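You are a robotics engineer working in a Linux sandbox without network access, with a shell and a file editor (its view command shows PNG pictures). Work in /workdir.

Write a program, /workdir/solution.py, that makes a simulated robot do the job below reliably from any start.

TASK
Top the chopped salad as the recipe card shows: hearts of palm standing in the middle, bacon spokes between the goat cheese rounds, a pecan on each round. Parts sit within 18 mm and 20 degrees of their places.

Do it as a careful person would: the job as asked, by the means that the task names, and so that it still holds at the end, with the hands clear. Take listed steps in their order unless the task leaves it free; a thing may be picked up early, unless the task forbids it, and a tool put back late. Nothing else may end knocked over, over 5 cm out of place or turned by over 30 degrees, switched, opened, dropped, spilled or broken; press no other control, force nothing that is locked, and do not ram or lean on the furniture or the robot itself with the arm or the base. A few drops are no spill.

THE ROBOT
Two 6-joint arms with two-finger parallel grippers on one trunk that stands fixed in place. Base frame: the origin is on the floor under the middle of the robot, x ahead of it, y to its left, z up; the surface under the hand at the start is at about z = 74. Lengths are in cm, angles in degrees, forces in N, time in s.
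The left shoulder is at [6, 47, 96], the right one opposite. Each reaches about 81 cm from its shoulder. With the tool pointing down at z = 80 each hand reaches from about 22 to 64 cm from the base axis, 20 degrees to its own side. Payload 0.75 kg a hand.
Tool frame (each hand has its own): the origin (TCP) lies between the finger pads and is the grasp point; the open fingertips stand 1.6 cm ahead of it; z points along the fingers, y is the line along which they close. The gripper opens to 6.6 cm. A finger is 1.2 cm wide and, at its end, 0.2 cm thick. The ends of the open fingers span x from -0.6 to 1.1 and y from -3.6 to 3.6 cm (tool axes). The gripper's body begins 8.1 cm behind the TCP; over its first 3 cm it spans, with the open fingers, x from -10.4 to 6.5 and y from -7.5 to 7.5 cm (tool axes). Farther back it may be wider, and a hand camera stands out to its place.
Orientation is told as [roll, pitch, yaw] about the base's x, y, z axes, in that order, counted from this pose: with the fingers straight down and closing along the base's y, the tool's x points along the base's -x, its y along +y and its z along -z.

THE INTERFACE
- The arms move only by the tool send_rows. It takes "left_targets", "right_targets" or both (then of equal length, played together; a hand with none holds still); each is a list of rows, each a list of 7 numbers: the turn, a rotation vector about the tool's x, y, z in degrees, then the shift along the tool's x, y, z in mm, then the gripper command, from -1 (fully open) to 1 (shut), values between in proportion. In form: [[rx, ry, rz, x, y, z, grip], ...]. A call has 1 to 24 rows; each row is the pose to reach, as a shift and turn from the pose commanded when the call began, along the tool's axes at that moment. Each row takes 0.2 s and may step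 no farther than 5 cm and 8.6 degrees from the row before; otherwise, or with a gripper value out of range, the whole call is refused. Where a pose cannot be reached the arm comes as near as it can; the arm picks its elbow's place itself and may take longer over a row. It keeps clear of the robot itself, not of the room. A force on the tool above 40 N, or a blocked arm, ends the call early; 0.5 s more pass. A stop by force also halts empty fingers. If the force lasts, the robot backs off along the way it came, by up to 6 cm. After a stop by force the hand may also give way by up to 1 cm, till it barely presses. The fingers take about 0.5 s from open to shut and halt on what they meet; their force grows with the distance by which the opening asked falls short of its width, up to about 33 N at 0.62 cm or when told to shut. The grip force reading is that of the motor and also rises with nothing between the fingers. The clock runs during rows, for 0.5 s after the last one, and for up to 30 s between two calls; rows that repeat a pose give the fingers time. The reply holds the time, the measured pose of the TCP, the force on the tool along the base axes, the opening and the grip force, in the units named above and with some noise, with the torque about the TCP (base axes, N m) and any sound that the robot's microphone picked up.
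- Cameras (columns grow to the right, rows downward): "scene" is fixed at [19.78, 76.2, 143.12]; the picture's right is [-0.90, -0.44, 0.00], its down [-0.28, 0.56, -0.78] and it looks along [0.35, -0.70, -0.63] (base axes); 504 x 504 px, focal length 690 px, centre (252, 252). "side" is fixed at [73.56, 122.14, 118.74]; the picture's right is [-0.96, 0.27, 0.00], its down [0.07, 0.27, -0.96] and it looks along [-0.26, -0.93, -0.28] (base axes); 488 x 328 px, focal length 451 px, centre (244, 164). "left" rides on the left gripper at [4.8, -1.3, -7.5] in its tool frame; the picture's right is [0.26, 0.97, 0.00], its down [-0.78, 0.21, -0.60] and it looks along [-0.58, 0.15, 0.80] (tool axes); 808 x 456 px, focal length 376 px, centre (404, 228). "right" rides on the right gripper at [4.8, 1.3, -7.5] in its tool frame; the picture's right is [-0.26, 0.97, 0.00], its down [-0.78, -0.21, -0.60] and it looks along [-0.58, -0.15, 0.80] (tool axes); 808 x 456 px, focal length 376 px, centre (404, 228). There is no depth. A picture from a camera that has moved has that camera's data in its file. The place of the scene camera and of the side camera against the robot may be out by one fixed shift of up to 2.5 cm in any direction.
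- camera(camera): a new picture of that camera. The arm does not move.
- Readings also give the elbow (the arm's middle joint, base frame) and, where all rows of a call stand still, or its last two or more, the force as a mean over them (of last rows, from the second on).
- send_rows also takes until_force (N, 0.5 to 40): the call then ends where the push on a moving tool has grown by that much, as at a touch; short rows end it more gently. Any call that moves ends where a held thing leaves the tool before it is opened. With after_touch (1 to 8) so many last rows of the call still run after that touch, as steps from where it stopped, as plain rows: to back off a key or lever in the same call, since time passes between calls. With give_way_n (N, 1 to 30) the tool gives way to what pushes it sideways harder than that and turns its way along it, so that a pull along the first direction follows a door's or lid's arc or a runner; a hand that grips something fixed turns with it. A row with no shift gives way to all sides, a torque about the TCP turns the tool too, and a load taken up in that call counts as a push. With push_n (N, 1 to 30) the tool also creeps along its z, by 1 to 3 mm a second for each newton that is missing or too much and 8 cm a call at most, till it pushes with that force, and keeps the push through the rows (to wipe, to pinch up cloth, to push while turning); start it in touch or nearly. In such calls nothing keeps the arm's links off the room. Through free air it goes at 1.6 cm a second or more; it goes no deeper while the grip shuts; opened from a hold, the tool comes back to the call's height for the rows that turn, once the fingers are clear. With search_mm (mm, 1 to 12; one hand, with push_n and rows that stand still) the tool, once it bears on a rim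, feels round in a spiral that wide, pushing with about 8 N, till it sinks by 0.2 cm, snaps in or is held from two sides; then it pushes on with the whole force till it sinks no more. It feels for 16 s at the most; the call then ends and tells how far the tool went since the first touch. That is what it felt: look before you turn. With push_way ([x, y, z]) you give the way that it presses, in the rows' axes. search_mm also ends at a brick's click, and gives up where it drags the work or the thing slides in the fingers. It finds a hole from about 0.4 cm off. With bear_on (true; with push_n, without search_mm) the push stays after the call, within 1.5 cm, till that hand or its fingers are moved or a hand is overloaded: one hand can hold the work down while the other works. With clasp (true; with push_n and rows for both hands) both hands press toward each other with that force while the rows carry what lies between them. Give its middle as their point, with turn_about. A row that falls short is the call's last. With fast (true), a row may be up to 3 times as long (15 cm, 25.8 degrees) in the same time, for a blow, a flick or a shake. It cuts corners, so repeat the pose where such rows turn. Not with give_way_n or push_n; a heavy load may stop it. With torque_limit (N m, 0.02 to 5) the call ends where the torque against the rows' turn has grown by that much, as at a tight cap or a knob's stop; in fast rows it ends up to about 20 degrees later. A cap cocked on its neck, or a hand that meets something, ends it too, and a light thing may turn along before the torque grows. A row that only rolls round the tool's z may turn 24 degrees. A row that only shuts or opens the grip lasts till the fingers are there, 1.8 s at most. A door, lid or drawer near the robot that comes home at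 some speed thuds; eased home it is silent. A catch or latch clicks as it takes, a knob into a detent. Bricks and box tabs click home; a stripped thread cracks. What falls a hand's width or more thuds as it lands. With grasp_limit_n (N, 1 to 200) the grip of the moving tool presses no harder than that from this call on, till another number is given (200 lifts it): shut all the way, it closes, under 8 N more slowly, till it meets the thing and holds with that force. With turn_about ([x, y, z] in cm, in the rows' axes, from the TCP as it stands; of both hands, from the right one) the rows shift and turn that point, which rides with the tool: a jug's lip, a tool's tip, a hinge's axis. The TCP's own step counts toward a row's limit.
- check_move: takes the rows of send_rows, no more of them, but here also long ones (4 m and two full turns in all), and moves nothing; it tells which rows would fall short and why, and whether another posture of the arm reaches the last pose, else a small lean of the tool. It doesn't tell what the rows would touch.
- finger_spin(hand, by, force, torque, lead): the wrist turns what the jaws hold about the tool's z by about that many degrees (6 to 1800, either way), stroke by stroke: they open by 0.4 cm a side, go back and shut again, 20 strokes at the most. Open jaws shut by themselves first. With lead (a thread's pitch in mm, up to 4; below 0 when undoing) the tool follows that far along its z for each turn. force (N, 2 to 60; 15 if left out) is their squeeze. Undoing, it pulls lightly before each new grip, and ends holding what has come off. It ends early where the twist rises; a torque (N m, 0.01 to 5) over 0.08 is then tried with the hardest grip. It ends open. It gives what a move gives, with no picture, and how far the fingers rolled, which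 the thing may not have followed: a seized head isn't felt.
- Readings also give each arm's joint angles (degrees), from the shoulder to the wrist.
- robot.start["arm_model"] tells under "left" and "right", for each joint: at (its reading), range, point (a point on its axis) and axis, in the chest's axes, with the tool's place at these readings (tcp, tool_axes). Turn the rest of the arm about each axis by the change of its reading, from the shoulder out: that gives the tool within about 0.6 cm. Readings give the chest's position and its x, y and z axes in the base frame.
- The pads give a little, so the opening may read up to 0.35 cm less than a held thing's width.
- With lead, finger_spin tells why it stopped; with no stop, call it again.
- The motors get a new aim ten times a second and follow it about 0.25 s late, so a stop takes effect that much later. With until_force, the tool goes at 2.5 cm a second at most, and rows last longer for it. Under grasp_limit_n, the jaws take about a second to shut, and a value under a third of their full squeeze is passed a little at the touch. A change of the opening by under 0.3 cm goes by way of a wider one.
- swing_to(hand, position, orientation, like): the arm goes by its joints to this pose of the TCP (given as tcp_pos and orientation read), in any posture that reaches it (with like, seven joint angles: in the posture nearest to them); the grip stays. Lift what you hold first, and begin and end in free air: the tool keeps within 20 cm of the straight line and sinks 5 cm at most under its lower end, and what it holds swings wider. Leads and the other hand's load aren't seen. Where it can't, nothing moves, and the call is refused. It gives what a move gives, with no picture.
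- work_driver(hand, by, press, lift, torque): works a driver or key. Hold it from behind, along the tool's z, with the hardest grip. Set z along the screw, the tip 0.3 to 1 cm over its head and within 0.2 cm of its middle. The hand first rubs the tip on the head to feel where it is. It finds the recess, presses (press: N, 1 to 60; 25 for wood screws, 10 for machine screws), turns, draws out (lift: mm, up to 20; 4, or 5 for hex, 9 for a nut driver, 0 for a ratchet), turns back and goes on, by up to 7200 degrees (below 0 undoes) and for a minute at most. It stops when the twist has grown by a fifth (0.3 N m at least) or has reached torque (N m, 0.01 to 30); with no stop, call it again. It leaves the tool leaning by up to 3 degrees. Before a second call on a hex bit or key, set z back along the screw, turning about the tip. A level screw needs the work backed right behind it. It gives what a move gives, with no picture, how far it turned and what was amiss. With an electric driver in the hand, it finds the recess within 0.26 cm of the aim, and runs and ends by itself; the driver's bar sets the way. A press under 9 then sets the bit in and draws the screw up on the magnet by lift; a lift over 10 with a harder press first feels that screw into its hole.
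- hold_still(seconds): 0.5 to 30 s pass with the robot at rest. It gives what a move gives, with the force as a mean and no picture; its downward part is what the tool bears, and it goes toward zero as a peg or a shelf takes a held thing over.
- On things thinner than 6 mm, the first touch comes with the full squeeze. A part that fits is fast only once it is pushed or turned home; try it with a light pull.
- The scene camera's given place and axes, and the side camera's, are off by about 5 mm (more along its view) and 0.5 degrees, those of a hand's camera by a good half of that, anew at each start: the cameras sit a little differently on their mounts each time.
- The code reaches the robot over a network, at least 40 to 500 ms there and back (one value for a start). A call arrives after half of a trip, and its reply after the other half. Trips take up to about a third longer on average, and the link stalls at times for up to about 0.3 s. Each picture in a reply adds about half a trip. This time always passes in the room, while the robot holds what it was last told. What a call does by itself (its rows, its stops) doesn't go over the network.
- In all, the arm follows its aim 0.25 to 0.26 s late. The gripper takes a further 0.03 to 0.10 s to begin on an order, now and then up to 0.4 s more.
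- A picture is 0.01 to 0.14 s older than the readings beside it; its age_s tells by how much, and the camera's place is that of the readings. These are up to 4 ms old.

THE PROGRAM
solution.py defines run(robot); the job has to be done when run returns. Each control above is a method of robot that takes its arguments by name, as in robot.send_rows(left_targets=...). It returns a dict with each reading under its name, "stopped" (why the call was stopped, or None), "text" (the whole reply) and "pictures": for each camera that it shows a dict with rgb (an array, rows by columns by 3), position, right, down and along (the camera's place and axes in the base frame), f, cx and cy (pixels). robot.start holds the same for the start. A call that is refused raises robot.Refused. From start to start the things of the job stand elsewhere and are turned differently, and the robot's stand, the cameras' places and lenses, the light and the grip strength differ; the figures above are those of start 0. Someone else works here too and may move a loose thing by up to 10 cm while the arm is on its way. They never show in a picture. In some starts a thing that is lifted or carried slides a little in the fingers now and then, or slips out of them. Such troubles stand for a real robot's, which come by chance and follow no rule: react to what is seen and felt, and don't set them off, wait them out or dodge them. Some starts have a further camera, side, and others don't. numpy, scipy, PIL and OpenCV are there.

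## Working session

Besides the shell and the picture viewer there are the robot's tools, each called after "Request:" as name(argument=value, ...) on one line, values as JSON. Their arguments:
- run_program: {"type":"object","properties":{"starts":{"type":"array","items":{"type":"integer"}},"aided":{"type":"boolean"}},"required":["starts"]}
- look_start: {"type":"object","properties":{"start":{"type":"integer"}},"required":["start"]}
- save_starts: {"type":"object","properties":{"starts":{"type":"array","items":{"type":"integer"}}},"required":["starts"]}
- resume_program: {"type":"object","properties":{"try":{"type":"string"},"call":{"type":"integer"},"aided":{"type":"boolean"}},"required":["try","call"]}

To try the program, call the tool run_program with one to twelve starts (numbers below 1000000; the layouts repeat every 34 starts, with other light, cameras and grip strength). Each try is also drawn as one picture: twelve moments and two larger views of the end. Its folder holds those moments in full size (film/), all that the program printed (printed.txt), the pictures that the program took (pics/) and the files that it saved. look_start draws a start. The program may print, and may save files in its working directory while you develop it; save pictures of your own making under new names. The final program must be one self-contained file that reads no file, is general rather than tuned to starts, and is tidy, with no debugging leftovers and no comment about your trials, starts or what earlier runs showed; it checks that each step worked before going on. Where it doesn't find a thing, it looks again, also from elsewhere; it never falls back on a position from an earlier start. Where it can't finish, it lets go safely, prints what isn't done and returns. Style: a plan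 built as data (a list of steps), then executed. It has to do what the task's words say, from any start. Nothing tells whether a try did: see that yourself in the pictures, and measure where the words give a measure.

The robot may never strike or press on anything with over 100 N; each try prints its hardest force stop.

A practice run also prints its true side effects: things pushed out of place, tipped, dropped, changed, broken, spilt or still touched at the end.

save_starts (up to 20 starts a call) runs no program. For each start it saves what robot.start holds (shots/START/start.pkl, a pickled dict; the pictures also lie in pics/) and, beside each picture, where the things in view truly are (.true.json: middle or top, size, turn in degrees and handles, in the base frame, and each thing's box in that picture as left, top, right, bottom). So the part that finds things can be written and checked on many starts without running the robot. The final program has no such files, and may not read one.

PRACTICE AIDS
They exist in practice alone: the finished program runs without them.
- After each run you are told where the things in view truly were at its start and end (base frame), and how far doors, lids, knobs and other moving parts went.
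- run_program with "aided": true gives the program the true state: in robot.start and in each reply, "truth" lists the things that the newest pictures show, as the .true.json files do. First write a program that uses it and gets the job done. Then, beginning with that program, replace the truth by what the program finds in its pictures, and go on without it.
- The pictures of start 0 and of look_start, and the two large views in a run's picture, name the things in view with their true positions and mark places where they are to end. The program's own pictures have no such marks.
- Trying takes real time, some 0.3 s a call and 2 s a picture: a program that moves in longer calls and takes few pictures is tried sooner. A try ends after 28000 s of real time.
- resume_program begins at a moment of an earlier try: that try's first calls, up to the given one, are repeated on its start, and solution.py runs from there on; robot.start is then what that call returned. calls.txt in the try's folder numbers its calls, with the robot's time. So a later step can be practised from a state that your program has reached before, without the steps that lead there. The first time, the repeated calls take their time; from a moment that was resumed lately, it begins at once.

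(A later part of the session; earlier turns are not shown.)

```bash
cd /workdir; mkdir -p src; cat > src/10_arm.py <<'E'
"""Top the chopped salad as the recipe card shows.

Both hand cameras survey the table.  The same pictures calibrate the arms against the
marble's veins and locate the plate and the parts.  The recipe is a list of steps; each is
carried out by planned picks and places, and is checked in new pictures.
Lengths are in cm, angles in degrees, all in the base frame unless told otherwise.
"""
from dataclasses import dataclass, field
from itertools import combinations, product

import cv2
import numpy as np
from numpy.linalg import norm
from scipy.optimize import least_squares, linear_sum_assignment
from scipy.spatial.transform import Rotation

# ---------------------------------------------------------------- geometry

TABLE = 74.0
UP = np.array([0.0, 0.0, 1.0])
DOWN = np.diag([-1.0, 1.0, -1.0])      # tool axes with the fingers straight down
TIP = np.array([0.38, 0.0, 1.6])       # the point between the fingertips, tool frame
TIP_CORNER = np.array([0.87, 3.35, 1.6])
FULL_OPENING = 6.6


def unit(v):
    return v / np.maximum(norm(v, axis=-1, keepdims=True), 1e-9)


def wrap(angle, period=360.0):
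    return (angle + period / 2) % period - period / 2


def heading(angle):
    a = np.radians(angle)
    return np.stack([np.cos(a), np.sin(a), 0 * a], axis=-1)


def bearing(v):
    return np.degrees(np.arctan2(v[..., 1], v[..., 0]))


def angle_between(a, b):
    return np.degrees(np.arccos(np.clip((unit(a) * unit(b)).sum(-1), -1, 1)))


def turn(rotvec):
    v = np.asarray(rotvec, float)
    return Rotation.from_rotvec(v.reshape(-1, 3), degrees=True).as_matrix().reshape(*v.shape, 3)


def rotvec_of(axes):
    return Rotation.from_matrix(axes).as_rotvec(degrees=True)


def apply(axes, v):
    return (axes @ np.asarray(v, float)[..., None])[..., 0]


def swing(a, b):
    """The shortest turn that takes direction a to direction b."""
    return turn(unit(np.cross(a, b)) * angle_between(a, b)[..., None])


def tool_axes(yaw, pitch=0.0, roll=0.0):
    """Tool axes whose closing line lies across yaw and is inclined by roll."""
    angles = np.stack(np.broadcast_arrays(yaw, roll, pitch), axis=-1)
    axes = Rotation.from_euler("ZXY", angles.reshape(-1, 3), degrees=True).as_matrix()
    return axes.reshape(*angles.shape, 3) @ DOWN


def leaning_axes(lean, yaw):
    """Tool axes turned by yaw, then leant so that the fingers point along lean."""
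    return turn([lean[1], -lean[0], 0]) @ turn(UP * yaw) @ DOWN


# ---------------------------------------------------------------- arms

class Trouble(Exception):
    """Something that keeps a step from being finished."""


class Arm:
    """One arm.  Poses are true poses of the point between the fingertips and the tool's axes."""

    def __init__(self, robot, side):
        self.robot, self.side, self.reply = robot, side, robot.start
        self.sign = 1 if side == "left" else -1
        model, chest = robot.start["arm_model"][side], np.array(robot.start["chest position"])
        points, tcp = np.array(model["point"]) + chest, np.array(model["tcp"]) + chest
        self.shoulder = points[1]
        self.upper, self.fore = norm(points[3] - points[1]), norm(points[5] - points[3])
        self.hand = norm(tcp - points[5])
        self.reach = self.upper + self.fore - 0.6
        axes, picture = Rotation.from_matrix(np.transpose(model["tool_axes"])).as_matrix(), robot.start["pictures"][side]
        self.mount_place = axes.T @ (picture["position"] - tcp)
        self.mount_axes = axes.T @ camera_axes(picture)
        self.errors = np.zeros(12)         # six joint offsets, the camera's turn and its shift
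        self.aim = (tcp, DOWN)             # the commanded TCP pose, as the motors count it
        self.opening = FULL_OPENING

    def linkage(self, tcp, axes):
        """Axis and pivot of each of the six joints at a TCP pose."""
        wrist = tcp - self.hand * axes[..., 2]
        span = norm(wrist - self.shoulder, axis=-1, keepdims=True)
        out = (wrist - self.shoulder) / span
        across = unit(np.cross(UP, out))
        along = (self.upper ** 2 - self.fore ** 2 + span ** 2) / (2 * span)
        elbow = self.shoulder + along * out + np.sqrt(np.maximum(self.upper ** 2 - along ** 2, 0)) * np.cross(out, across)
        forearm = unit(wrist - elbow)
        hinge = unit(np.cross(forearm, axes[..., 2]))
        return [(UP, self.shoulder), (across, self.shoulder), (across, elbow),
                (forearm, wrist), (hinge, wrist), (axes[..., 2], wrist)]

    def with_offsets(self, tcp, axes, offsets):
        for (axis, pivot), offset in zip(self.linkage(tcp, axes)[::-1], offsets[::-1]):
            change = turn(axis * offset)
            tcp, axes = pivot + apply(change, tcp - pivot), change @ axes
        return tcp, axes

    def true_camera(self, tcp, axes, errors):
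        tcp, axes = self.with_offsets(tcp, axes, errors[:6])
        return tcp + apply(axes, self.mount_place + errors[9:]), axes @ turn(errors[6:9]) @ self.mount_axes

    def slack(self, tip, axes):
        """How much farther the wrist could stretch; negative where the pose is out of bounds."""
        tcp = tip - apply(axes, TIP)
        _, (across, _), _, (forearm, wrist), (hinge, _), _ = self.linkage(tcp, axes)
        bend = angle_between(forearm, axes[..., 2])
        fit = (angle_between(hinge, axes[..., 1]) < 163) & (angle_between(hinge, across) < 75)
        fit &= (bend > 15) & (bend < 118) & (norm((wrist - self.shoulder)[..., :2], axis=-1) > 17)
        return np.where(fit, self.reach - norm(wrist - self.shoulder, axis=-1), -99.0)

    def reading(self):
        angles = Rotation.from_euler("xyz", self.reply[self.side + "_orientation"], degrees=True)
        return np.array(self.reply[self.side + "_tcp_pos"], float), angles.as_matrix() @ DOWN

    def true_pose(self, tcp, axes):
        tcp, axes = self.with_offsets(tcp, axes, self.errors[:6])
        return tcp + axes @ TIP, axes

    @property
    def pose(self):
        return self.true_pose(*self.reading())

    @property
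    def aimed(self):
        return self.true_pose(*self.aim)

    @property
    def width(self):
        return self.reply[self.side + "_width"]

    def coordinates(self, tip, axes):
        """Place, lean and yaw, the yaw counted so that paths avoid the wrist's end stops."""
        lean = swing(-UP, axes[:, 2])
        tilt = rotvec_of(lean)
        outward = bearing(tip - (self.hand + TIP[2]) * axes[:, 2] - self.shoulder)
        return np.r_[tip, -tilt[1], tilt[0], outward + wrap(bearing(-(lean.T @ axes)[:, 0]) - outward)]

    def motor_pose(self, coordinates):
        """The TCP pose to command, leant outward as far as the arm's length calls for."""
        tip, lean, yaw = coordinates[:3], coordinates[3:5].copy(), coordinates[5]
        for _ in range(40):
            axes = leaning_axes(lean, yaw)
            wrist = tip - axes @ TIP - self.hand * axes[:, 2] - self.shoulder
            excess = norm(wrist) - self.reach - 0.3
            if excess < 0.01:
                break
            lean += unit(wrist[:2]) * min(2.5 * excess, 4.0)
        return self.with_offsets(tip - axes @ TIP, axes, -self.errors[:6])

    def path(self, poses, step):
        """Motor poses through the given poses, close enough together to serve as rows."""
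        rows, here = [self.aim], self.coordinates(*self.aimed)
        for pose in poses:
            there = self.coordinates(*pose)
            change = there - here
            count = int(max(norm(change[:3]) / step, (norm(change[3:5]) + abs(change[5])) / 7.5)) + 1
            for count in range(count, count + 30):
                leg = [self.motor_pose(here + change * (i + 1) / count) for i in range(count)]
                if all(norm(b[0] - a[0]) < 4.8 and norm(rotvec_of(a[1].T @ b[1])) < 8.3
                       for a, b in zip([rows[-1]] + leg, leg)):
                    break
            rows, here = rows + leg, there
        return rows[1:]

    def send(self, poses, openings, **options):
        """Play motor poses as rows.  Returns False if the robot did not play them to the end."""
        for first in range(0, len(poses), 20):
            chunk, (tcp, axes) = poses[first:first + 20], self.aim
            rows = [[*rotvec_of(axes.T @ a), *(axes.T @ (p - tcp) * 10), 1 - 2 * opening / FULL_OPENING]
                    for (p, a), opening in zip(chunk, openings[first:])]
            self.reply = self.robot.send_rows(**{self.side + "_targets": np.array(rows).tolist()}, **options)
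            self.opening = openings[first + len(chunk) - 1]
            reached, reached_axes = self.reading()
            if self.reply["stopped"] or norm(reached - chunk[-1][0]) > 4:
                self.aim = self.nearest_on_path([self.aim] + chunk, reached, reached_axes)
                return False
            self.aim = chunk[-1]
        return True

    @staticmethod
    def nearest_on_path(poses, tcp, axes):
        """Where a stop has left the command: on the rows' line, as far as the tool got."""
        along = [(a[0] + share * (b[0] - a[0]), a[1] @ turn(share * rotvec_of(a[1].T @ b[1])))
                 for a, b in zip(poses, poses[1:]) for share in np.linspace(0, 1, 11)]
        best = min(along, key=lambda pose: norm(pose[0] - tcp) + 0.05 * norm(rotvec_of(pose[1].T @ axes)))
        return best if norm(best[0] - tcp) < 2.5 else (tcp, axes)

    def move(self, *poses, opening=None, step=3.5, hold=1, **options):
        rows = self.path(poses, step)
        rows += [rows[-1]] * hold
        opening = self.opening if opening is None else float(np.clip(opening, 0, FULL_OPENING))
        return self.send(rows, [opening] * len(rows), **options)

    def look(self):
        return View(self, self.robot.camera(camera=self.side)["pictures"][self.side])


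E
cat > src/20_view.py <<'E'
# ---------------------------------------------------------------- pictures and calibration

# Outline of a finger in the tool frame: x, distance outward from its pad, z.
FINGER = np.array([[-0.15, 0, 1.6], [0.9, 0, 1.6], [-0.15, 0.2, 1.6], [0.9, 0.2, 1.6],
                   [-0.9, 0, -3.4], [2.2, 0, -3.4], [-0.9, 2.0, -3.4], [2.2, 2.0, -3.4],
                   [-1.3, 0, -5.5], [3.1, 0, -5.5], [-1.3, 2.7, -5.5], [3.1, 2.7, -5.5]])


def camera_axes(picture):
    axes = np.transpose([picture["right"], picture["down"], picture["along"]])
    return Rotation.from_matrix(axes).as_matrix()


def dilate(mask, size):
    disc = cv2.getStructuringElement(cv2.MORPH_ELLIPSE, (size, size))
    return cv2.dilate(mask.astype(np.uint8), disc) > 0


def blur(image, sigma):
    return cv2.GaussianBlur(image.astype(np.float32), (0, 0), sigma)


def sample(image, pixels, outside=0.0):
    flat = pixels.reshape(-1, pixels.shape[-2], 2).astype(np.float32)
    values = cv2.remap(image.astype(np.float32, copy=False), flat, None, cv2.INTER_LINEAR, borderValue=(outside,) * 4)
    return values.reshape(*pixels.shape[:-1], *image.shape[2:])


class View:
    """A hand camera's picture, with the camera's calibrated pose."""

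    def __init__(self, arm, picture):
        self.arm, self.rgb, self.width = arm, picture["rgb"], arm.width
        self.focal, self.centre = picture["f"], np.array([picture["cx"], picture["cy"]]) - 0.5
        axes = camera_axes(picture) @ arm.mount_axes.T
        self.reading = (picture["position"] - axes @ arm.mount_place, axes)
        self.locate()

    def locate(self):
        self.place, self.axes = self.arm.true_camera(*self.reading, self.arm.errors)
        self.tip, self.tool = self.arm.true_pose(*self.reading)

    def depth(self, points):
        return (points - self.place) @ self.axes[:, 2]

    def project(self, points):
        local = (points - self.place) @ self.axes
        return local[..., :2] / np.maximum(local[..., 2:], 0.05) * self.focal + self.centre

    def rays(self, pixels):
        """Directions of pixels in the camera's own axes."""
        flat = (pixels - self.centre) / self.focal
        return np.concatenate([flat, np.ones_like(flat[..., :1])], axis=-1)

    def on_level(self, pixels, height):
        rays = self.rays(pixels) @ self.axes.T
        return self.place + rays * (height - self.place[2]) / np.minimum(rays[..., 2:], -1e-3)

    def dark_parts(self):
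        """The large dark regions that reach the picture's lower edge: the fingers."""
        value = blur(self.rgb.max(axis=2), 0.8)
        dark = ~dilate(value > np.percentile(value, 25) + 38, 3)
        count, labels = cv2.connectedComponents(dilate(dark, 3).astype(np.uint8))
        return np.isin(labels, [n for n in np.unique(labels[-1]) if n])

    def fingertip_corner(self, side):
        """Ray to the outer corner of an open finger's tip, or None if it doesn't stand out."""
        expected = self.project(self.tip + self.tool @ (TIP_CORNER * [1, side, 1] - TIP))
        pixels = np.argwhere(self.dark_parts())[:, ::-1]
        pixels = pixels[norm(pixels - expected, axis=1) < 55]
        if len(pixels) < 100:
            return None
        corner = pixels[np.argmax(pixels @ [-0.7 * side, -1])]
        return self.rays(corner.astype(float)) if norm(corner - expected) < 40 else None

    def vein_features(self):
        """SIFT features of the bare marble, seen from above: table points, rays and descriptors."""
        scale, size = 11.0, 640
        middle = self.place[:2] + self.axes[:2, 2] * 14
        offsets = (np.arange(size) - size / 2) / scale
        grid = np.stack(np.broadcast_arrays(middle[0] + offsets[None], middle[1] + offsets[:, None], TABLE), axis=-1)
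        colour = sample(blur(self.rgb, 0.8), self.project(grid))
        grey = colour.mean(axis=2)
        inside = (grid[..., 0] > 20) & (grid[..., 0] < 72) & (abs(grid[..., 1]) < 56) & (norm(grid - self.place, axis=2) < 48)
        inside &= grey > 65
        if inside.sum() < 5000:
            return None
        tint = colour / (grey[..., None] + 1)
        foreign = inside & (norm(tint - np.median(tint[inside], axis=0), axis=2) > 0.16)
        bare = (~dilate(~inside, 7) & ~dilate(~dilate(~foreign, 3), 25)).astype(np.float32)
        level = blur(grey * bare, 13) / (blur(bare, 13) + 1e-4)
        veins = np.clip(128 + 700 * bare * (grey / (level + 1) - 1), 0, 255).astype(np.uint8)
        keys, descriptors = cv2.SIFT_create(1200, contrastThreshold=0.012).detectAndCompute(
            veins, (~dilate(bare == 0, 9)).astype(np.uint8))
        if len(keys) < 12:
            return None
        flat = middle + (np.array([key.pt for key in keys]) - size / 2) / scale
        return flat, self.rays(self.project(np.c_[flat, np.full(len(flat), TABLE)])), descriptors


def match_veins(first, second, radius):
    """Index pairs of features that show the same spot of the table."""
    near = (norm(first[0][:, None] - second[0][None], axis=2) < radius).astype(np.uint8)
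    pairs = np.array([(m[0].queryIdx, m[0].trainIdx) for m in cv2.BFMatcher().knnMatch(first[2], second[2], 2, near)
                      if len(m) == 2 and m[0].distance < min(0.72 * m[1].distance, 270)])
    if len(pairs) < 10:
        return []
    _, agree = cv2.findHomography(first[0][pairs[:, 0]], second[0][pairs[:, 1]], cv2.RANSAC, 0.15)
    if agree is None or agree.sum() < 10:
        return []
    return np.random.default_rng(0).permutation(pairs[agree.ravel() > 0])[:30]


def calibrate(arms, views):
    """Fit the arms' joint offsets and camera mounts so that all views agree on the table.

    Returns the typical disagreement that is left.
    """
    features = [view.vein_features() for view in views]
    links = [(i, j, features[i][1][a], features[j][1][b]) for i, j in combinations(range(len(views)), 2)
             if features[i] and features[j] for a, b in match_veins(features[i], features[j], 9.0)]
    if len(links) < 150:
        return np.inf
    first, second, first_rays, second_rays = map(np.array, zip(*links))
    own = [np.array([view.arm is arm for view in views]) for arm in arms]
    tcps, tools = (np.array(part) for part in zip(*[view.reading for view in views]))
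    corners = []
    for n, side in product(range(len(arms)), (-1, 1)):
        seen = [view.fingertip_corner(side) for view in views if view.arm is arms[n] and view.width > FULL_OPENING - 0.1]
        seen = [ray for ray in seen if ray is not None]
        if seen:
            corners.append((n, TIP_CORNER * [1, side, 1], np.median(seen, axis=0)))
    spread = np.tile([0.6, 0.3, 0.4, 3, 3, 3] + [0.4] * 3 + [0.3, 0.3, 0.4], len(arms))

    def gaps(errors):
        places, axes = np.zeros_like(tcps), np.zeros_like(tools)
        for arm, mine, error in zip(arms, own, errors):
            places[mine], axes[mine] = arm.true_camera(tcps[mine], tools[mine], error)
        spots = []
        for index, rays in ((first, first_rays), (second, second_rays)):
            rays = apply(axes[index], rays)
            spots.append(places[index, :2] + rays[:, :2] * (TABLE - places[index, 2:]) / rays[:, 2:])
        return spots[0] - spots[1]

    def residuals(flat, tolerance):
        errors = flat.reshape(-1, 12)
        gap = gaps(errors)
        size = np.maximum(norm(gap, axis=1, keepdims=True) / tolerance, 1e-6)
        parts = [(gap * np.sqrt(np.log1p(size ** 2)) / size / 0.3).ravel(), flat / spread]
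        for n, corner, ray in corners:
            local = (corner - arms[n].mount_place - errors[n, 9:]) @ turn(errors[n, 6:9]) @ arms[n].mount_axes
            parts.append((local[:2] / local[2] - ray[:2]) / 0.004)
        return np.concatenate(parts)

    flat = np.concatenate([arm.errors for arm in arms])
    for tolerance in (2.0, 0.5, 0.15):
        flat = least_squares(residuals, flat, args=(tolerance,), x_scale=spread, max_nfev=25).x
    for arm, error in zip(arms, flat.reshape(-1, 12)):
        arm.errors = error
    for view in views:
        view.locate()
    return float(np.median(norm(gaps(flat.reshape(-1, 12)), axis=1)))


# Survey poses of the left hand, mirrored for the right: fingertips, lean, yaw.
SURVEY = [((34, 22, 91), (0, 0), -130), ((50, 30, 97), (-9, 4), -60), ((58, 30, 97), (19, -6), -30),
          ((58, 18, 97), (17, -10), 0), ((46, 42, 92), (-10, 1), 30), ((30, 26, 88), (0, 0), 60),
          ((38, 22, 97), (16, -12), 110), ((54, 10, 97), (16, -12), 110), ((58, 38, 97), (20, -3), 140),
          ((38, 34, 97), (19, -8), 120)]
REST = ((27, 40, 98), (0, 0), 0)


def mirrored(arm, pose):
    tip, lean, yaw = pose
    return np.multiply(tip, [1.0, arm.sign, 1]), leaning_axes(np.multiply(lean, [1, arm.sign]), yaw * arm.sign)


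E
cat > dev/collect.py <<'E'
class Rec:
    def __init__(s,robot):
        s.r=robot; s.start=robot.start; s.Refused=robot.Refused; s.log=[]; s.last=robot.start
    def send_rows(s,**k): s.last=s.r.send_rows(**k); return s.last
    def camera(s,camera):
        r=s.r.camera(camera=camera)
        s.log.append(dict(cam=camera,pic=r['pictures'][camera],truth=r.get('truth'),read={n:v for n,v in s.last.items() if n not in('truth','text','pictures')}))
        return r
def run(robot):
    import pickle,time
    robot=Rec(robot); rng=np.random.default_rng(int(robot.start['left_tcp_pos'][0]*100))
    arms=[Arm(robot,k) for k in ('left','right')]; views=[]
    for a in arms[::-1]: a.move(mirrored(a,REST))
    for a in arms:
        for p in SURVEY:
            if not a.move(mirrored(a,p)): print('short',p,a.reply['stopped'])
            views.append(a.look())
        a.move(mirrored(a,REST))
    t=time.process_time(); print('cal',round(calibrate(arms,views),3),round(time.process_time()-t,1))
    T={tuple(t['centre']):t for e in robot.log for t in e['truth']}.values()
    for a in arms:
        for t in [t for t in T if t['size'][0]<7 and (t['name'][0] in 'hg')==(a.side=='left')]:
            c=np.array(t['centre']); az=bearing(c-a.shoulder); u=heading(az)[:2]; d=norm((c-a.shoulder)[:2])
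            for rel in ((rng.uniform(-40,40),rng.choice([-1,1])*rng.uniform(100,150)) if t['tilt'] else (rng.uniform(-150,150),)):
                R=leaning_axes(u*max(0,(d-58)*3),az+rel)
                tip=c-R@np.array([-0.,0,1])*rng.uniform(4.5,8); p,Q=a.aimed
                a.move((np.r_[p[:2],87],Q),(np.r_[tip[:2],87],R),(tip,R)); a.look()
        p,Q=a.aimed; a.move((np.r_[p[:2],90],Q),mirrored(a,REST))
    pickle.dump(dict(start=robot.start,log=robot.log),open('log.pkl','wb'))
E
cat src/10_arm.py src/20_view.py dev/collect.py > solution.py
```

```text
(no output)
```

Request:
run_program(starts=[3,4,7,8,12,14,18,36], aided=true)

```text
start 3: the program ran to its end; ended at 187 s after 84 calls; force stops 0; side effects: none; picture: runs/009_start3/film.png
truly, at the start (base frame, cm): salad plate middle [58.5, 5.3, 75.4], turned -90.0 degrees; heart of palm piece middle [41.9, 34.4, 76.3], turned 92.0 degrees; heart of palm piece middle [59.6, 31.8, 75.3], turned 29.0 degrees; heart of palm piece middle [33.0, 44.3, 75.2], turned 68.0 degrees; bacon strip middle [58.7, -14.9, 75.5], turned 127.0 degrees; bacon strip middle [68.3, -13.2, 74.5], turned -93.0 degrees; bacon strip middle [55.9, -42.6, 74.5], turned 102.0 degrees; goat cheese round middle [49.6, 45.4, 75.4], turned 9.0 degrees; goat cheese round middle [48.6, 36.6, 75.8], turned 45.0 degrees; goat cheese round middle [44.4, 26.1, 75.8], turned 120.0 degrees; candied pecan middle [46.3, -16.3, 75.5], turned 7.0 degrees; candied pecan middle [46.3, -23.5, 75.5], turned -5.0 degrees; candied pecan middle [47.9, -31.0, 75.5], turned 30.0 degrees; white prep board middle [51.0, -23.5, 74.5], turned -90.0 degrees; maple prep board middle [41.8, 34.5, 74.5], turned -107.0 degrees
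truly, at the end (base frame, cm): salad plate middle [58.5, 5.3, 75.4], turned -90.0 degrees; heart of palm piece middle [41.9, 34.4, 76.3], turned 92.0 degrees; heart of palm piece middle [59.6, 31.8, 75.3], turned 29.0 degrees; heart of palm piece middle [33.0, 44.3, 75.2], turned 68.0 degrees; bacon strip middle [58.7, -14.9, 75.5], turned 127.0 degrees; bacon strip middle [68.3, -13.2, 74.5], turned -93.0 degrees; bacon strip middle [55.9, -42.6, 74.5], turned 102.0 degrees; goat cheese round middle [49.6, 45.4, 75.4], turned 9.0 degrees; goat cheese round middle [48.6, 36.6, 75.8], turned 45.0 degrees; goat cheese round middle [44.4, 26.1, 75.8], turned 120.0 degrees; candied pecan middle [46.3, -16.3, 75.5], turned 7.0 degrees; candied pecan middle [46.3, -23.5, 75.5], turned -5.0 degrees; candied pecan middle [47.9, -31.0, 75.5], turned 30.0 degrees; maple prep board middle [41.8, 34.5, 74.5], turned -107.0 degrees; white prep board middle [51.0, -23.5, 74.5], turned -90.0 degrees
cal 0.047 18.4

start 4: the program ran to its end; ended at 185 s after 79 calls; force stops 0; side effects: none; picture: runs/009_start4/film.png
truly, at the start (base frame, cm): salad plate middle [56.5, -1.5, 75.4], turned -90.0 degrees; heart of palm piece middle [42.3, 36.4, 75.3], turned 117.0 degrees; heart of palm piece middle [30.3, 17.8, 75.3], turned -77.0 degrees; heart of palm piece middle [38.8, 16.7, 75.3], turned -57.0 degrees; bacon strip middle [48.1, -42.9, 75.0], turned 10.0 degrees; bacon strip middle [49.4, -23.9, 75.5], turned -92.0 degrees; bacon strip middle [60.5, -37.0, 75.0], turned 54.0 degrees; goat cheese round middle [69.8, 33.7, 75.8], turned -16.0 degrees; goat cheese round middle [67.0, 27.1, 75.8], turned -28.0 degrees; goat cheese round middle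 [64.1, 18.7, 75.8], turned 95.0 degrees; candied pecan middle [41.9, -22.7, 75.5], turned -68.0 degrees; candied pecan middle [42.7, -31.2, 75.5], turned 8.0 degrees; candied pecan middle [44.4, -38.2, 75.5], turned 16.0 degrees; white prep board middle [47.3, -30.1, 74.5], turned -77.0 degrees
truly, at the end (base frame, cm): salad plate middle [56.5, -1.5, 75.4], turned -90.0 degrees; heart of palm piece middle [42.3, 36.4, 75.3], turned 117.0 degrees; heart of palm piece middle [30.3, 17.8, 75.3], turned -77.0 degrees; heart of palm piece middle [39.8, 23.1, 75.3], turned -57.0 degrees; bacon strip middle [48.1, -42.9, 75.0], turned 10.0 degrees; bacon strip middle [49.4, -23.9, 75.5], turned -92.0 degrees; bacon strip middle [60.5, -37.0, 75.0], turned 54.0 degrees; goat cheese round middle [69.8, 33.7, 75.8], turned -16.0 degrees; goat cheese round middle [67.0, 27.1, 75.8], turned -28.0 degrees; goat cheese round middle [64.1, 18.7, 75.8], turned 95.0 degrees; candied pecan middle [41.9, -22.7, 75.5], turned -68.0 degrees; candied pecan middle [42.7, -31.2, 75.5], turned 8.0 degrees; candied pecan middle [44.4, -38.2, 75.5], turned 16.0 degrees; white prep board middle [47.3, -30.1, 74.5], turned -77.0 degrees
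cal 0.055 19.0

start 7: the program ran to its end; ended at 179 s after 76 calls; force stops 0; side effects: none; picture: runs/009_start7/film.png
truly, at the start (base frame, cm): salad plate middle [50.3, 0.8, 75.4], turned -92.0 degrees; heart of palm piece middle [38.0, 41.3, 76.3], turned -21.0 degrees; heart of palm piece middle [68.7, 18.1, 75.3], turned 15.0 degrees; heart of palm piece middle [46.3, 27.2, 76.3], turned 74.0 degrees; bacon strip middle [58.7, -24.6, 75.5], turned -135.0 degrees; bacon strip middle [31.1, -8.3, 74.5], turned 69.0 degrees; bacon strip middle [58.7, -44.4, 75.5], turned 171.0 degrees; goat cheese round middle [46.6, 41.3, 75.8], turned 48.0 degrees; goat cheese round middle [50.8, 34.0, 75.8], turned 13.0 degrees; goat cheese round middle [53.1, 27.1, 75.8], turned 21.0 degrees; candied pecan middle [50.1, -20.5, 75.0], turned 178.0 degrees; candied pecan middle [48.6, -32.5, 75.5], turned -15.0 degrees; candied pecan middle [49.0, -39.0, 75.5], turned 88.0 degrees; white prep board middle [53.2, -33.3, 74.5], turned -100.0 degrees; maple prep board middle [47.0, 32.7, 74.5], turned -72.0 degrees
truly, at the end (base frame, cm): salad plate middle [50.3, 0.8, 75.4], turned -92.0 degrees; heart of palm piece middle [38.0, 41.3, 76.3], turned -21.0 degrees; heart of palm piece middle [68.7, 18.1, 75.3], turned 15.0 degrees; heart of palm piece middle [46.3, 27.2, 76.3], turned 74.0 degrees; bacon strip middle [58.7, -24.6, 75.5], turned -135.0 degrees; bacon strip middle [31.1, -8.3, 74.5], turned 69.0 degrees; bacon strip middle [58.7, -44.4, 75.5], turned 171.0 degrees; goat cheese round middle [46.6, 41.3, 75.8], turned 48.0 degrees; goat cheese round middle [50.8, 34.0, 75.8], turned 13.0 degrees; goat cheese round middle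 [53.1, 27.1, 75.8], turned 21.0 degrees; candied pecan middle [50.1, -20.5, 75.0], turned 178.0 degrees; candied pecan middle [48.6, -32.5, 75.5], turned -15.0 degrees; candied pecan middle [49.0, -39.0, 75.5], turned 88.0 degrees; maple prep board middle [47.0, 32.7, 74.5], turned -72.0 degrees; white prep board middle [53.2, -33.3, 74.5], turned -100.0 degrees
cal 0.056 17.4

start 8: the program ran to its end; ended at 189 s after 80 calls; force stops 0; side effects: none; picture: runs/009_start8/film.png
truly, at the start (base frame, cm): salad plate middle [54.1, 1.0, 75.4], turned -2.0 degrees; heart of palm piece middle [70.8, 21.8, 75.3], turned 49.0 degrees; heart of palm piece middle [75.3, 25.5, 75.3], turned 86.0 degrees; heart of palm piece middle [62.1, 28.2, 75.2], turned -72.0 degrees; bacon strip middle [28.1, -17.9, 74.5], turned -158.0 degrees; bacon strip middle [40.2, -48.7, 74.5], turned -124.0 degrees; bacon strip middle [67.7, -18.6, 74.5], turned -57.0 degrees; goat cheese round middle [49.3, 41.2, 75.8], turned -166.0 degrees; goat cheese round middle [52.2, 32.5, 75.8], turned 15.0 degrees; goat cheese round middle [54.6, 25.7, 75.8], turned 23.0 degrees; candied pecan middle [46.7, -16.6, 75.3], turned -113.0 degrees; candied pecan middle [46.5, -26.2, 75.5], turned -108.0 degrees; candied pecan middle [46.3, -35.7, 75.5], turned 3.0 degrees; white prep board middle [51.0, -28.5, 74.5], turned -90.0 degrees; maple prep board middle [48.4, 31.1, 74.5], turned -70.0 degrees
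truly, at the end (base frame, cm): salad plate middle [54.1, 1.0, 75.4], turned -2.0 degrees; heart of palm piece middle [70.8, 21.8, 75.3], turned 49.0 degrees; heart of palm piece middle [75.3, 25.5, 75.3], turned 86.0 degrees; heart of palm piece middle [62.1, 28.2, 75.2], turned -72.0 degrees; bacon strip middle [28.1, -17.9, 74.5], turned -158.0 degrees; bacon strip middle [40.2, -48.7, 74.5], turned -124.0 degrees; bacon strip middle [67.7, -18.6, 74.5], turned -57.0 degrees; goat cheese round middle [49.3, 41.2, 75.8], turned -166.0 degrees; goat cheese round middle [52.2, 32.5, 75.8], turned 15.0 degrees; goat cheese round middle [54.6, 25.7, 75.8], turned 23.0 degrees; candied pecan middle [46.7, -16.6, 75.3], turned -113.0 degrees; candied pecan middle [46.5, -26.2, 75.5], turned -108.0 degrees; candied pecan middle [46.3, -35.7, 75.5], turned 3.0 degrees; maple prep board middle [48.4, 31.1, 74.5], turned -70.0 degrees; white prep board middle [51.0, -28.5, 74.5], turned -90.0 degrees
cal 0.049 15.5

start 12: the program ran to its end; ended at 154 s after 75 calls; force stops 0; side effects: none; picture: runs/009_start12/film.png
truly, at the start (base frame, cm): salad plate middle [56.4, 4.8, 75.4], turned -91.0 degrees; heart of palm piece middle [66.8, 38.6, 75.3], turned -157.0 degrees; heart of palm piece middle [36.5, 40.3, 75.3], turned 71.0 degrees; heart of palm piece middle [38.9, 38.1, 75.2], turned -90.0 degrees; bacon strip middle [37.9, -23.3, 74.5], turned -93.0 degrees; bacon strip middle [72.8, -27.0, 74.5], turned 148.0 degrees; goat cheese round middle [56.1, 42.9, 75.8], turned -86.0 degrees; goat cheese round middle [54.8, 32.1, 75.8], turned -3.0 degrees; goat cheese round middle [56.9, 23.5, 75.8], turned -108.0 degrees; candied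 pecan middle [45.9, -15.2, 75.5], turned 8.0 degrees; candied pecan middle [46.0, -22.4, 75.5], turned -4.0 degrees; candied pecan middle [46.1, -29.6, 75.5], turned 4.0 degrees; white prep board middle [50.7, -22.3, 74.5], turned -89.0 degrees; maple prep board middle [50.8, 32.0, 74.5], turned -88.0 degrees
truly, at the end (base frame, cm): salad plate middle [56.4, 4.8, 75.4], turned -91.0 degrees; heart of palm piece middle [66.8, 38.6, 75.3], turned -157.0 degrees; heart of palm piece middle [36.5, 40.3, 75.3], turned 71.0 degrees; heart of palm piece middle [38.9, 38.1, 75.2], turned -90.0 degrees; bacon strip middle [37.9, -23.3, 74.5], turned -93.0 degrees; bacon strip middle [72.8, -27.0, 74.5], turned 148.0 degrees; bacon strip middle [30.8, -26.5, 74.5], turned -124.0 degrees; goat cheese round middle [56.1, 42.9, 75.8], turned -86.0 degrees; goat cheese round middle [54.8, 32.1, 75.8], turned -3.0 degrees; goat cheese round middle [56.9, 23.5, 75.8], turned -108.0 degrees; candied pecan middle [45.9, -15.2, 75.5], turned 8.0 degrees; candied pecan middle [46.0, -22.4, 75.5], turned -4.0 degrees; candied pecan middle [46.1, -29.6, 75.5], turned 4.0 degrees; maple prep board middle [50.8, 32.0, 74.5], turned -88.0 degrees; white prep board middle [50.7, -22.3, 74.5], turned -89.0 degrees
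cal 0.065 17.9

start 14: the program ran to its end; ended at 182 s after 84 calls; force stops 0; side effects: none; picture: runs/009_start14/film.png
truly, at the start (base frame, cm): salad plate middle [54.5, 5.0, 75.4], turned -90.0 degrees; heart of palm piece middle [39.6, 25.0, 75.3], turned 6.0 degrees; heart of palm piece middle [31.3, 10.1, 75.3], turned -6.0 degrees; heart of palm piece middle [70.1, 40.0, 75.3], turned 48.0 degrees; bacon strip middle [66.9, -24.2, 75.5], turned -35.0 degrees; bacon strip middle [62.5, -15.5, 75.5], turned -1.0 degrees; bacon strip middle [60.1, -26.5, 75.5], turned 99.0 degrees; goat cheese round middle [55.0, 40.7, 75.8], turned 7.0 degrees; goat cheese round middle [54.0, 28.7, 75.8], turned 48.0 degrees; goat cheese round middle [53.0, 21.6, 75.7], turned -78.0 degrees; candied pecan middle [53.3, -14.6, 75.1], turned -150.0 degrees; candied pecan middle [53.3, -21.3, 75.5], turned 144.0 degrees; candied pecan middle [57.3, -33.5, 75.5], turned 20.0 degrees; white prep board middle [59.6, -25.2, 74.5], turned -73.0 degrees; maple prep board middle [51.0, 33.5, 74.5], turned -90.0 degrees
truly, at the end (base frame, cm): salad plate middle [54.5, 5.0, 75.4], turned -90.0 degrees; heart of palm piece middle [39.6, 25.0, 75.3], turned 6.0 degrees; heart of palm piece middle [31.3, 10.1, 75.3], turned -6.0 degrees; heart of palm piece middle [70.1, 40.0, 75.3], turned 48.0 degrees; bacon strip middle [66.9, -24.2, 75.5], turned -35.0 degrees; bacon strip middle [62.5, -15.5, 75.5], turned -1.0 degrees; bacon strip middle [60.1, -26.5, 75.5], turned 99.0 degrees; goat cheese round middle [55.0, 40.7, 75.8], turned 7.0 degrees; goat cheese round middle [54.0, 28.7, 75.8], turned 48.0 degrees; goat cheese round middle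 [53.0, 21.6, 75.7], turned -78.0 degrees; candied pecan middle [53.3, -14.6, 75.1], turned -150.0 degrees; candied pecan middle [53.3, -21.3, 75.5], turned 144.0 degrees; candied pecan middle [57.3, -33.5, 75.5], turned 20.0 degrees; maple prep board middle [51.0, 33.5, 74.5], turned -90.0 degrees; white prep board middle [59.6, -25.2, 74.5], turned -73.0 degrees
cal 0.049 19.1

start 18: the program ran to its end; ended at 200 s after 89 calls; force stops 0; side effects: none; picture: runs/009_start18/film.png
truly, at the start (base frame, cm): salad plate middle [53.5, -5.6, 75.4], turned -90.0 degrees; heart of palm piece middle [53.0, 35.7, 75.2], turned 174.0 degrees; heart of palm piece middle [66.2, 13.8, 75.3], turned 20.0 degrees; heart of palm piece middle [36.5, 31.4, 75.3], turned -173.0 degrees; bacon strip middle [54.6, -30.3, 75.0], turned -33.0 degrees; bacon strip middle [47.4, -50.1, 75.1], turned -79.0 degrees; bacon strip middle [74.4, -31.0, 74.5], turned 31.0 degrees; goat cheese round middle [54.5, 28.5, 75.8], turned 4.0 degrees; goat cheese round middle [54.2, 21.4, 75.8], turned -8.0 degrees; goat cheese round middle [53.8, 14.2, 75.8], turned 0.0 degrees; candied pecan middle [38.4, -30.4, 75.5], turned 16.0 degrees; candied pecan middle [40.6, -39.3, 75.5], turned 88.0 degrees; candied pecan middle [40.7, -44.6, 75.5], turned 12.0 degrees; white prep board middle [44.2, -36.8, 74.5], turned -81.0 degrees; maple prep board middle [50.2, 21.5, 74.5], turned -93.0 degrees
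truly, at the end (base frame, cm): salad plate middle [53.5, -5.6, 75.4], turned -90.0 degrees; heart of palm piece middle [53.0, 35.7, 75.2], turned 174.0 degrees; heart of palm piece middle [66.2, 13.8, 75.3], turned 20.0 degrees; heart of palm piece middle [36.5, 31.4, 75.3], turned -173.0 degrees; bacon strip middle [54.6, -30.3, 75.0], turned -33.0 degrees; bacon strip middle [47.4, -50.1, 75.1], turned -79.0 degrees; bacon strip middle [74.4, -31.0, 74.5], turned 31.0 degrees; goat cheese round middle [54.5, 28.5, 75.8], turned 4.0 degrees; goat cheese round middle [54.2, 21.4, 75.8], turned -8.0 degrees; goat cheese round middle [53.8, 14.2, 75.8], turned 0.0 degrees; candied pecan middle [38.4, -30.4, 75.5], turned 16.0 degrees; candied pecan middle [40.6, -39.3, 75.5], turned 88.0 degrees; candied pecan middle [40.7, -44.6, 75.5], turned 12.0 degrees; white prep board middle [44.2, -36.8, 74.5], turned -81.0 degrees; maple prep board middle [50.2, 21.5, 74.5], turned -93.0 degrees
cal 0.048 18.6

start 36: the program ran to its end; ended at 155 s after 77 calls; force stops 0; side effects: none; picture: runs/009_start36/film.png
truly, at the start (base frame, cm): salad plate middle [53.7, 6.4, 75.4], turned -91.0 degrees; heart of palm piece middle [35.0, 13.9, 75.3], turned 106.0 degrees; heart of palm piece middle [28.8, 35.6, 75.3], turned -92.0 degrees; heart of palm piece middle [44.6, 37.3, 76.3], turned -9.0 degrees; bacon strip middle [58.5, -18.9, 75.5], turned 34.0 degrees; bacon strip middle [34.2, -38.1, 74.5], turned -171.0 degrees; bacon strip middle [60.2, -25.2, 75.5], turned -159.0 degrees; goat cheese round middle [65.3, 48.8, 74.8], turned -24.0 degrees; goat cheese round middle [55.0, 33.5, 75.8], turned -5.0 degrees; goat cheese round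 middle [54.3, 24.3, 75.8], turned 81.0 degrees; candied pecan middle [46.1, -18.6, 75.5], turned 13.0 degrees; candied pecan middle [45.6, -23.6, 75.5], turned -9.0 degrees; candied pecan middle [47.6, -32.9, 75.5], turned 9.0 degrees; maple prep board middle [51.0, 33.5, 74.5], turned -90.0 degrees; white prep board middle [51.5, -25.2, 74.5], turned -84.0 degrees
truly, at the end (base frame, cm): salad plate middle [53.7, 6.4, 75.4], turned -91.0 degrees; heart of palm piece middle [35.0, 13.9, 75.3], turned 106.0 degrees; heart of palm piece middle [28.8, 35.6, 75.3], turned -92.0 degrees; heart of palm piece middle [44.6, 37.3, 76.3], turned -9.0 degrees; bacon strip middle [58.5, -18.9, 75.5], turned 34.0 degrees; bacon strip middle [34.2, -38.1, 74.5], turned -171.0 degrees; bacon strip middle [60.2, -25.2, 75.5], turned -159.0 degrees; goat cheese round middle [65.3, 48.8, 74.8], turned -24.0 degrees; goat cheese round middle [55.0, 33.5, 75.8], turned -5.0 degrees; goat cheese round middle [54.3, 24.3, 75.8], turned 81.0 degrees; candied pecan middle [46.1, -18.6, 75.5], turned 13.0 degrees; candied pecan middle [45.6, -23.6, 75.5], turned -9.0 degrees; candied pecan middle [47.6, -32.9, 75.5], turned 9.0 degrees; maple prep board middle [51.0, 33.5, 74.5], turned -90.0 degrees; white prep board middle [51.5, -25.2, 74.5], turned -84.0 degrees
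cal 0.058 18.2
```

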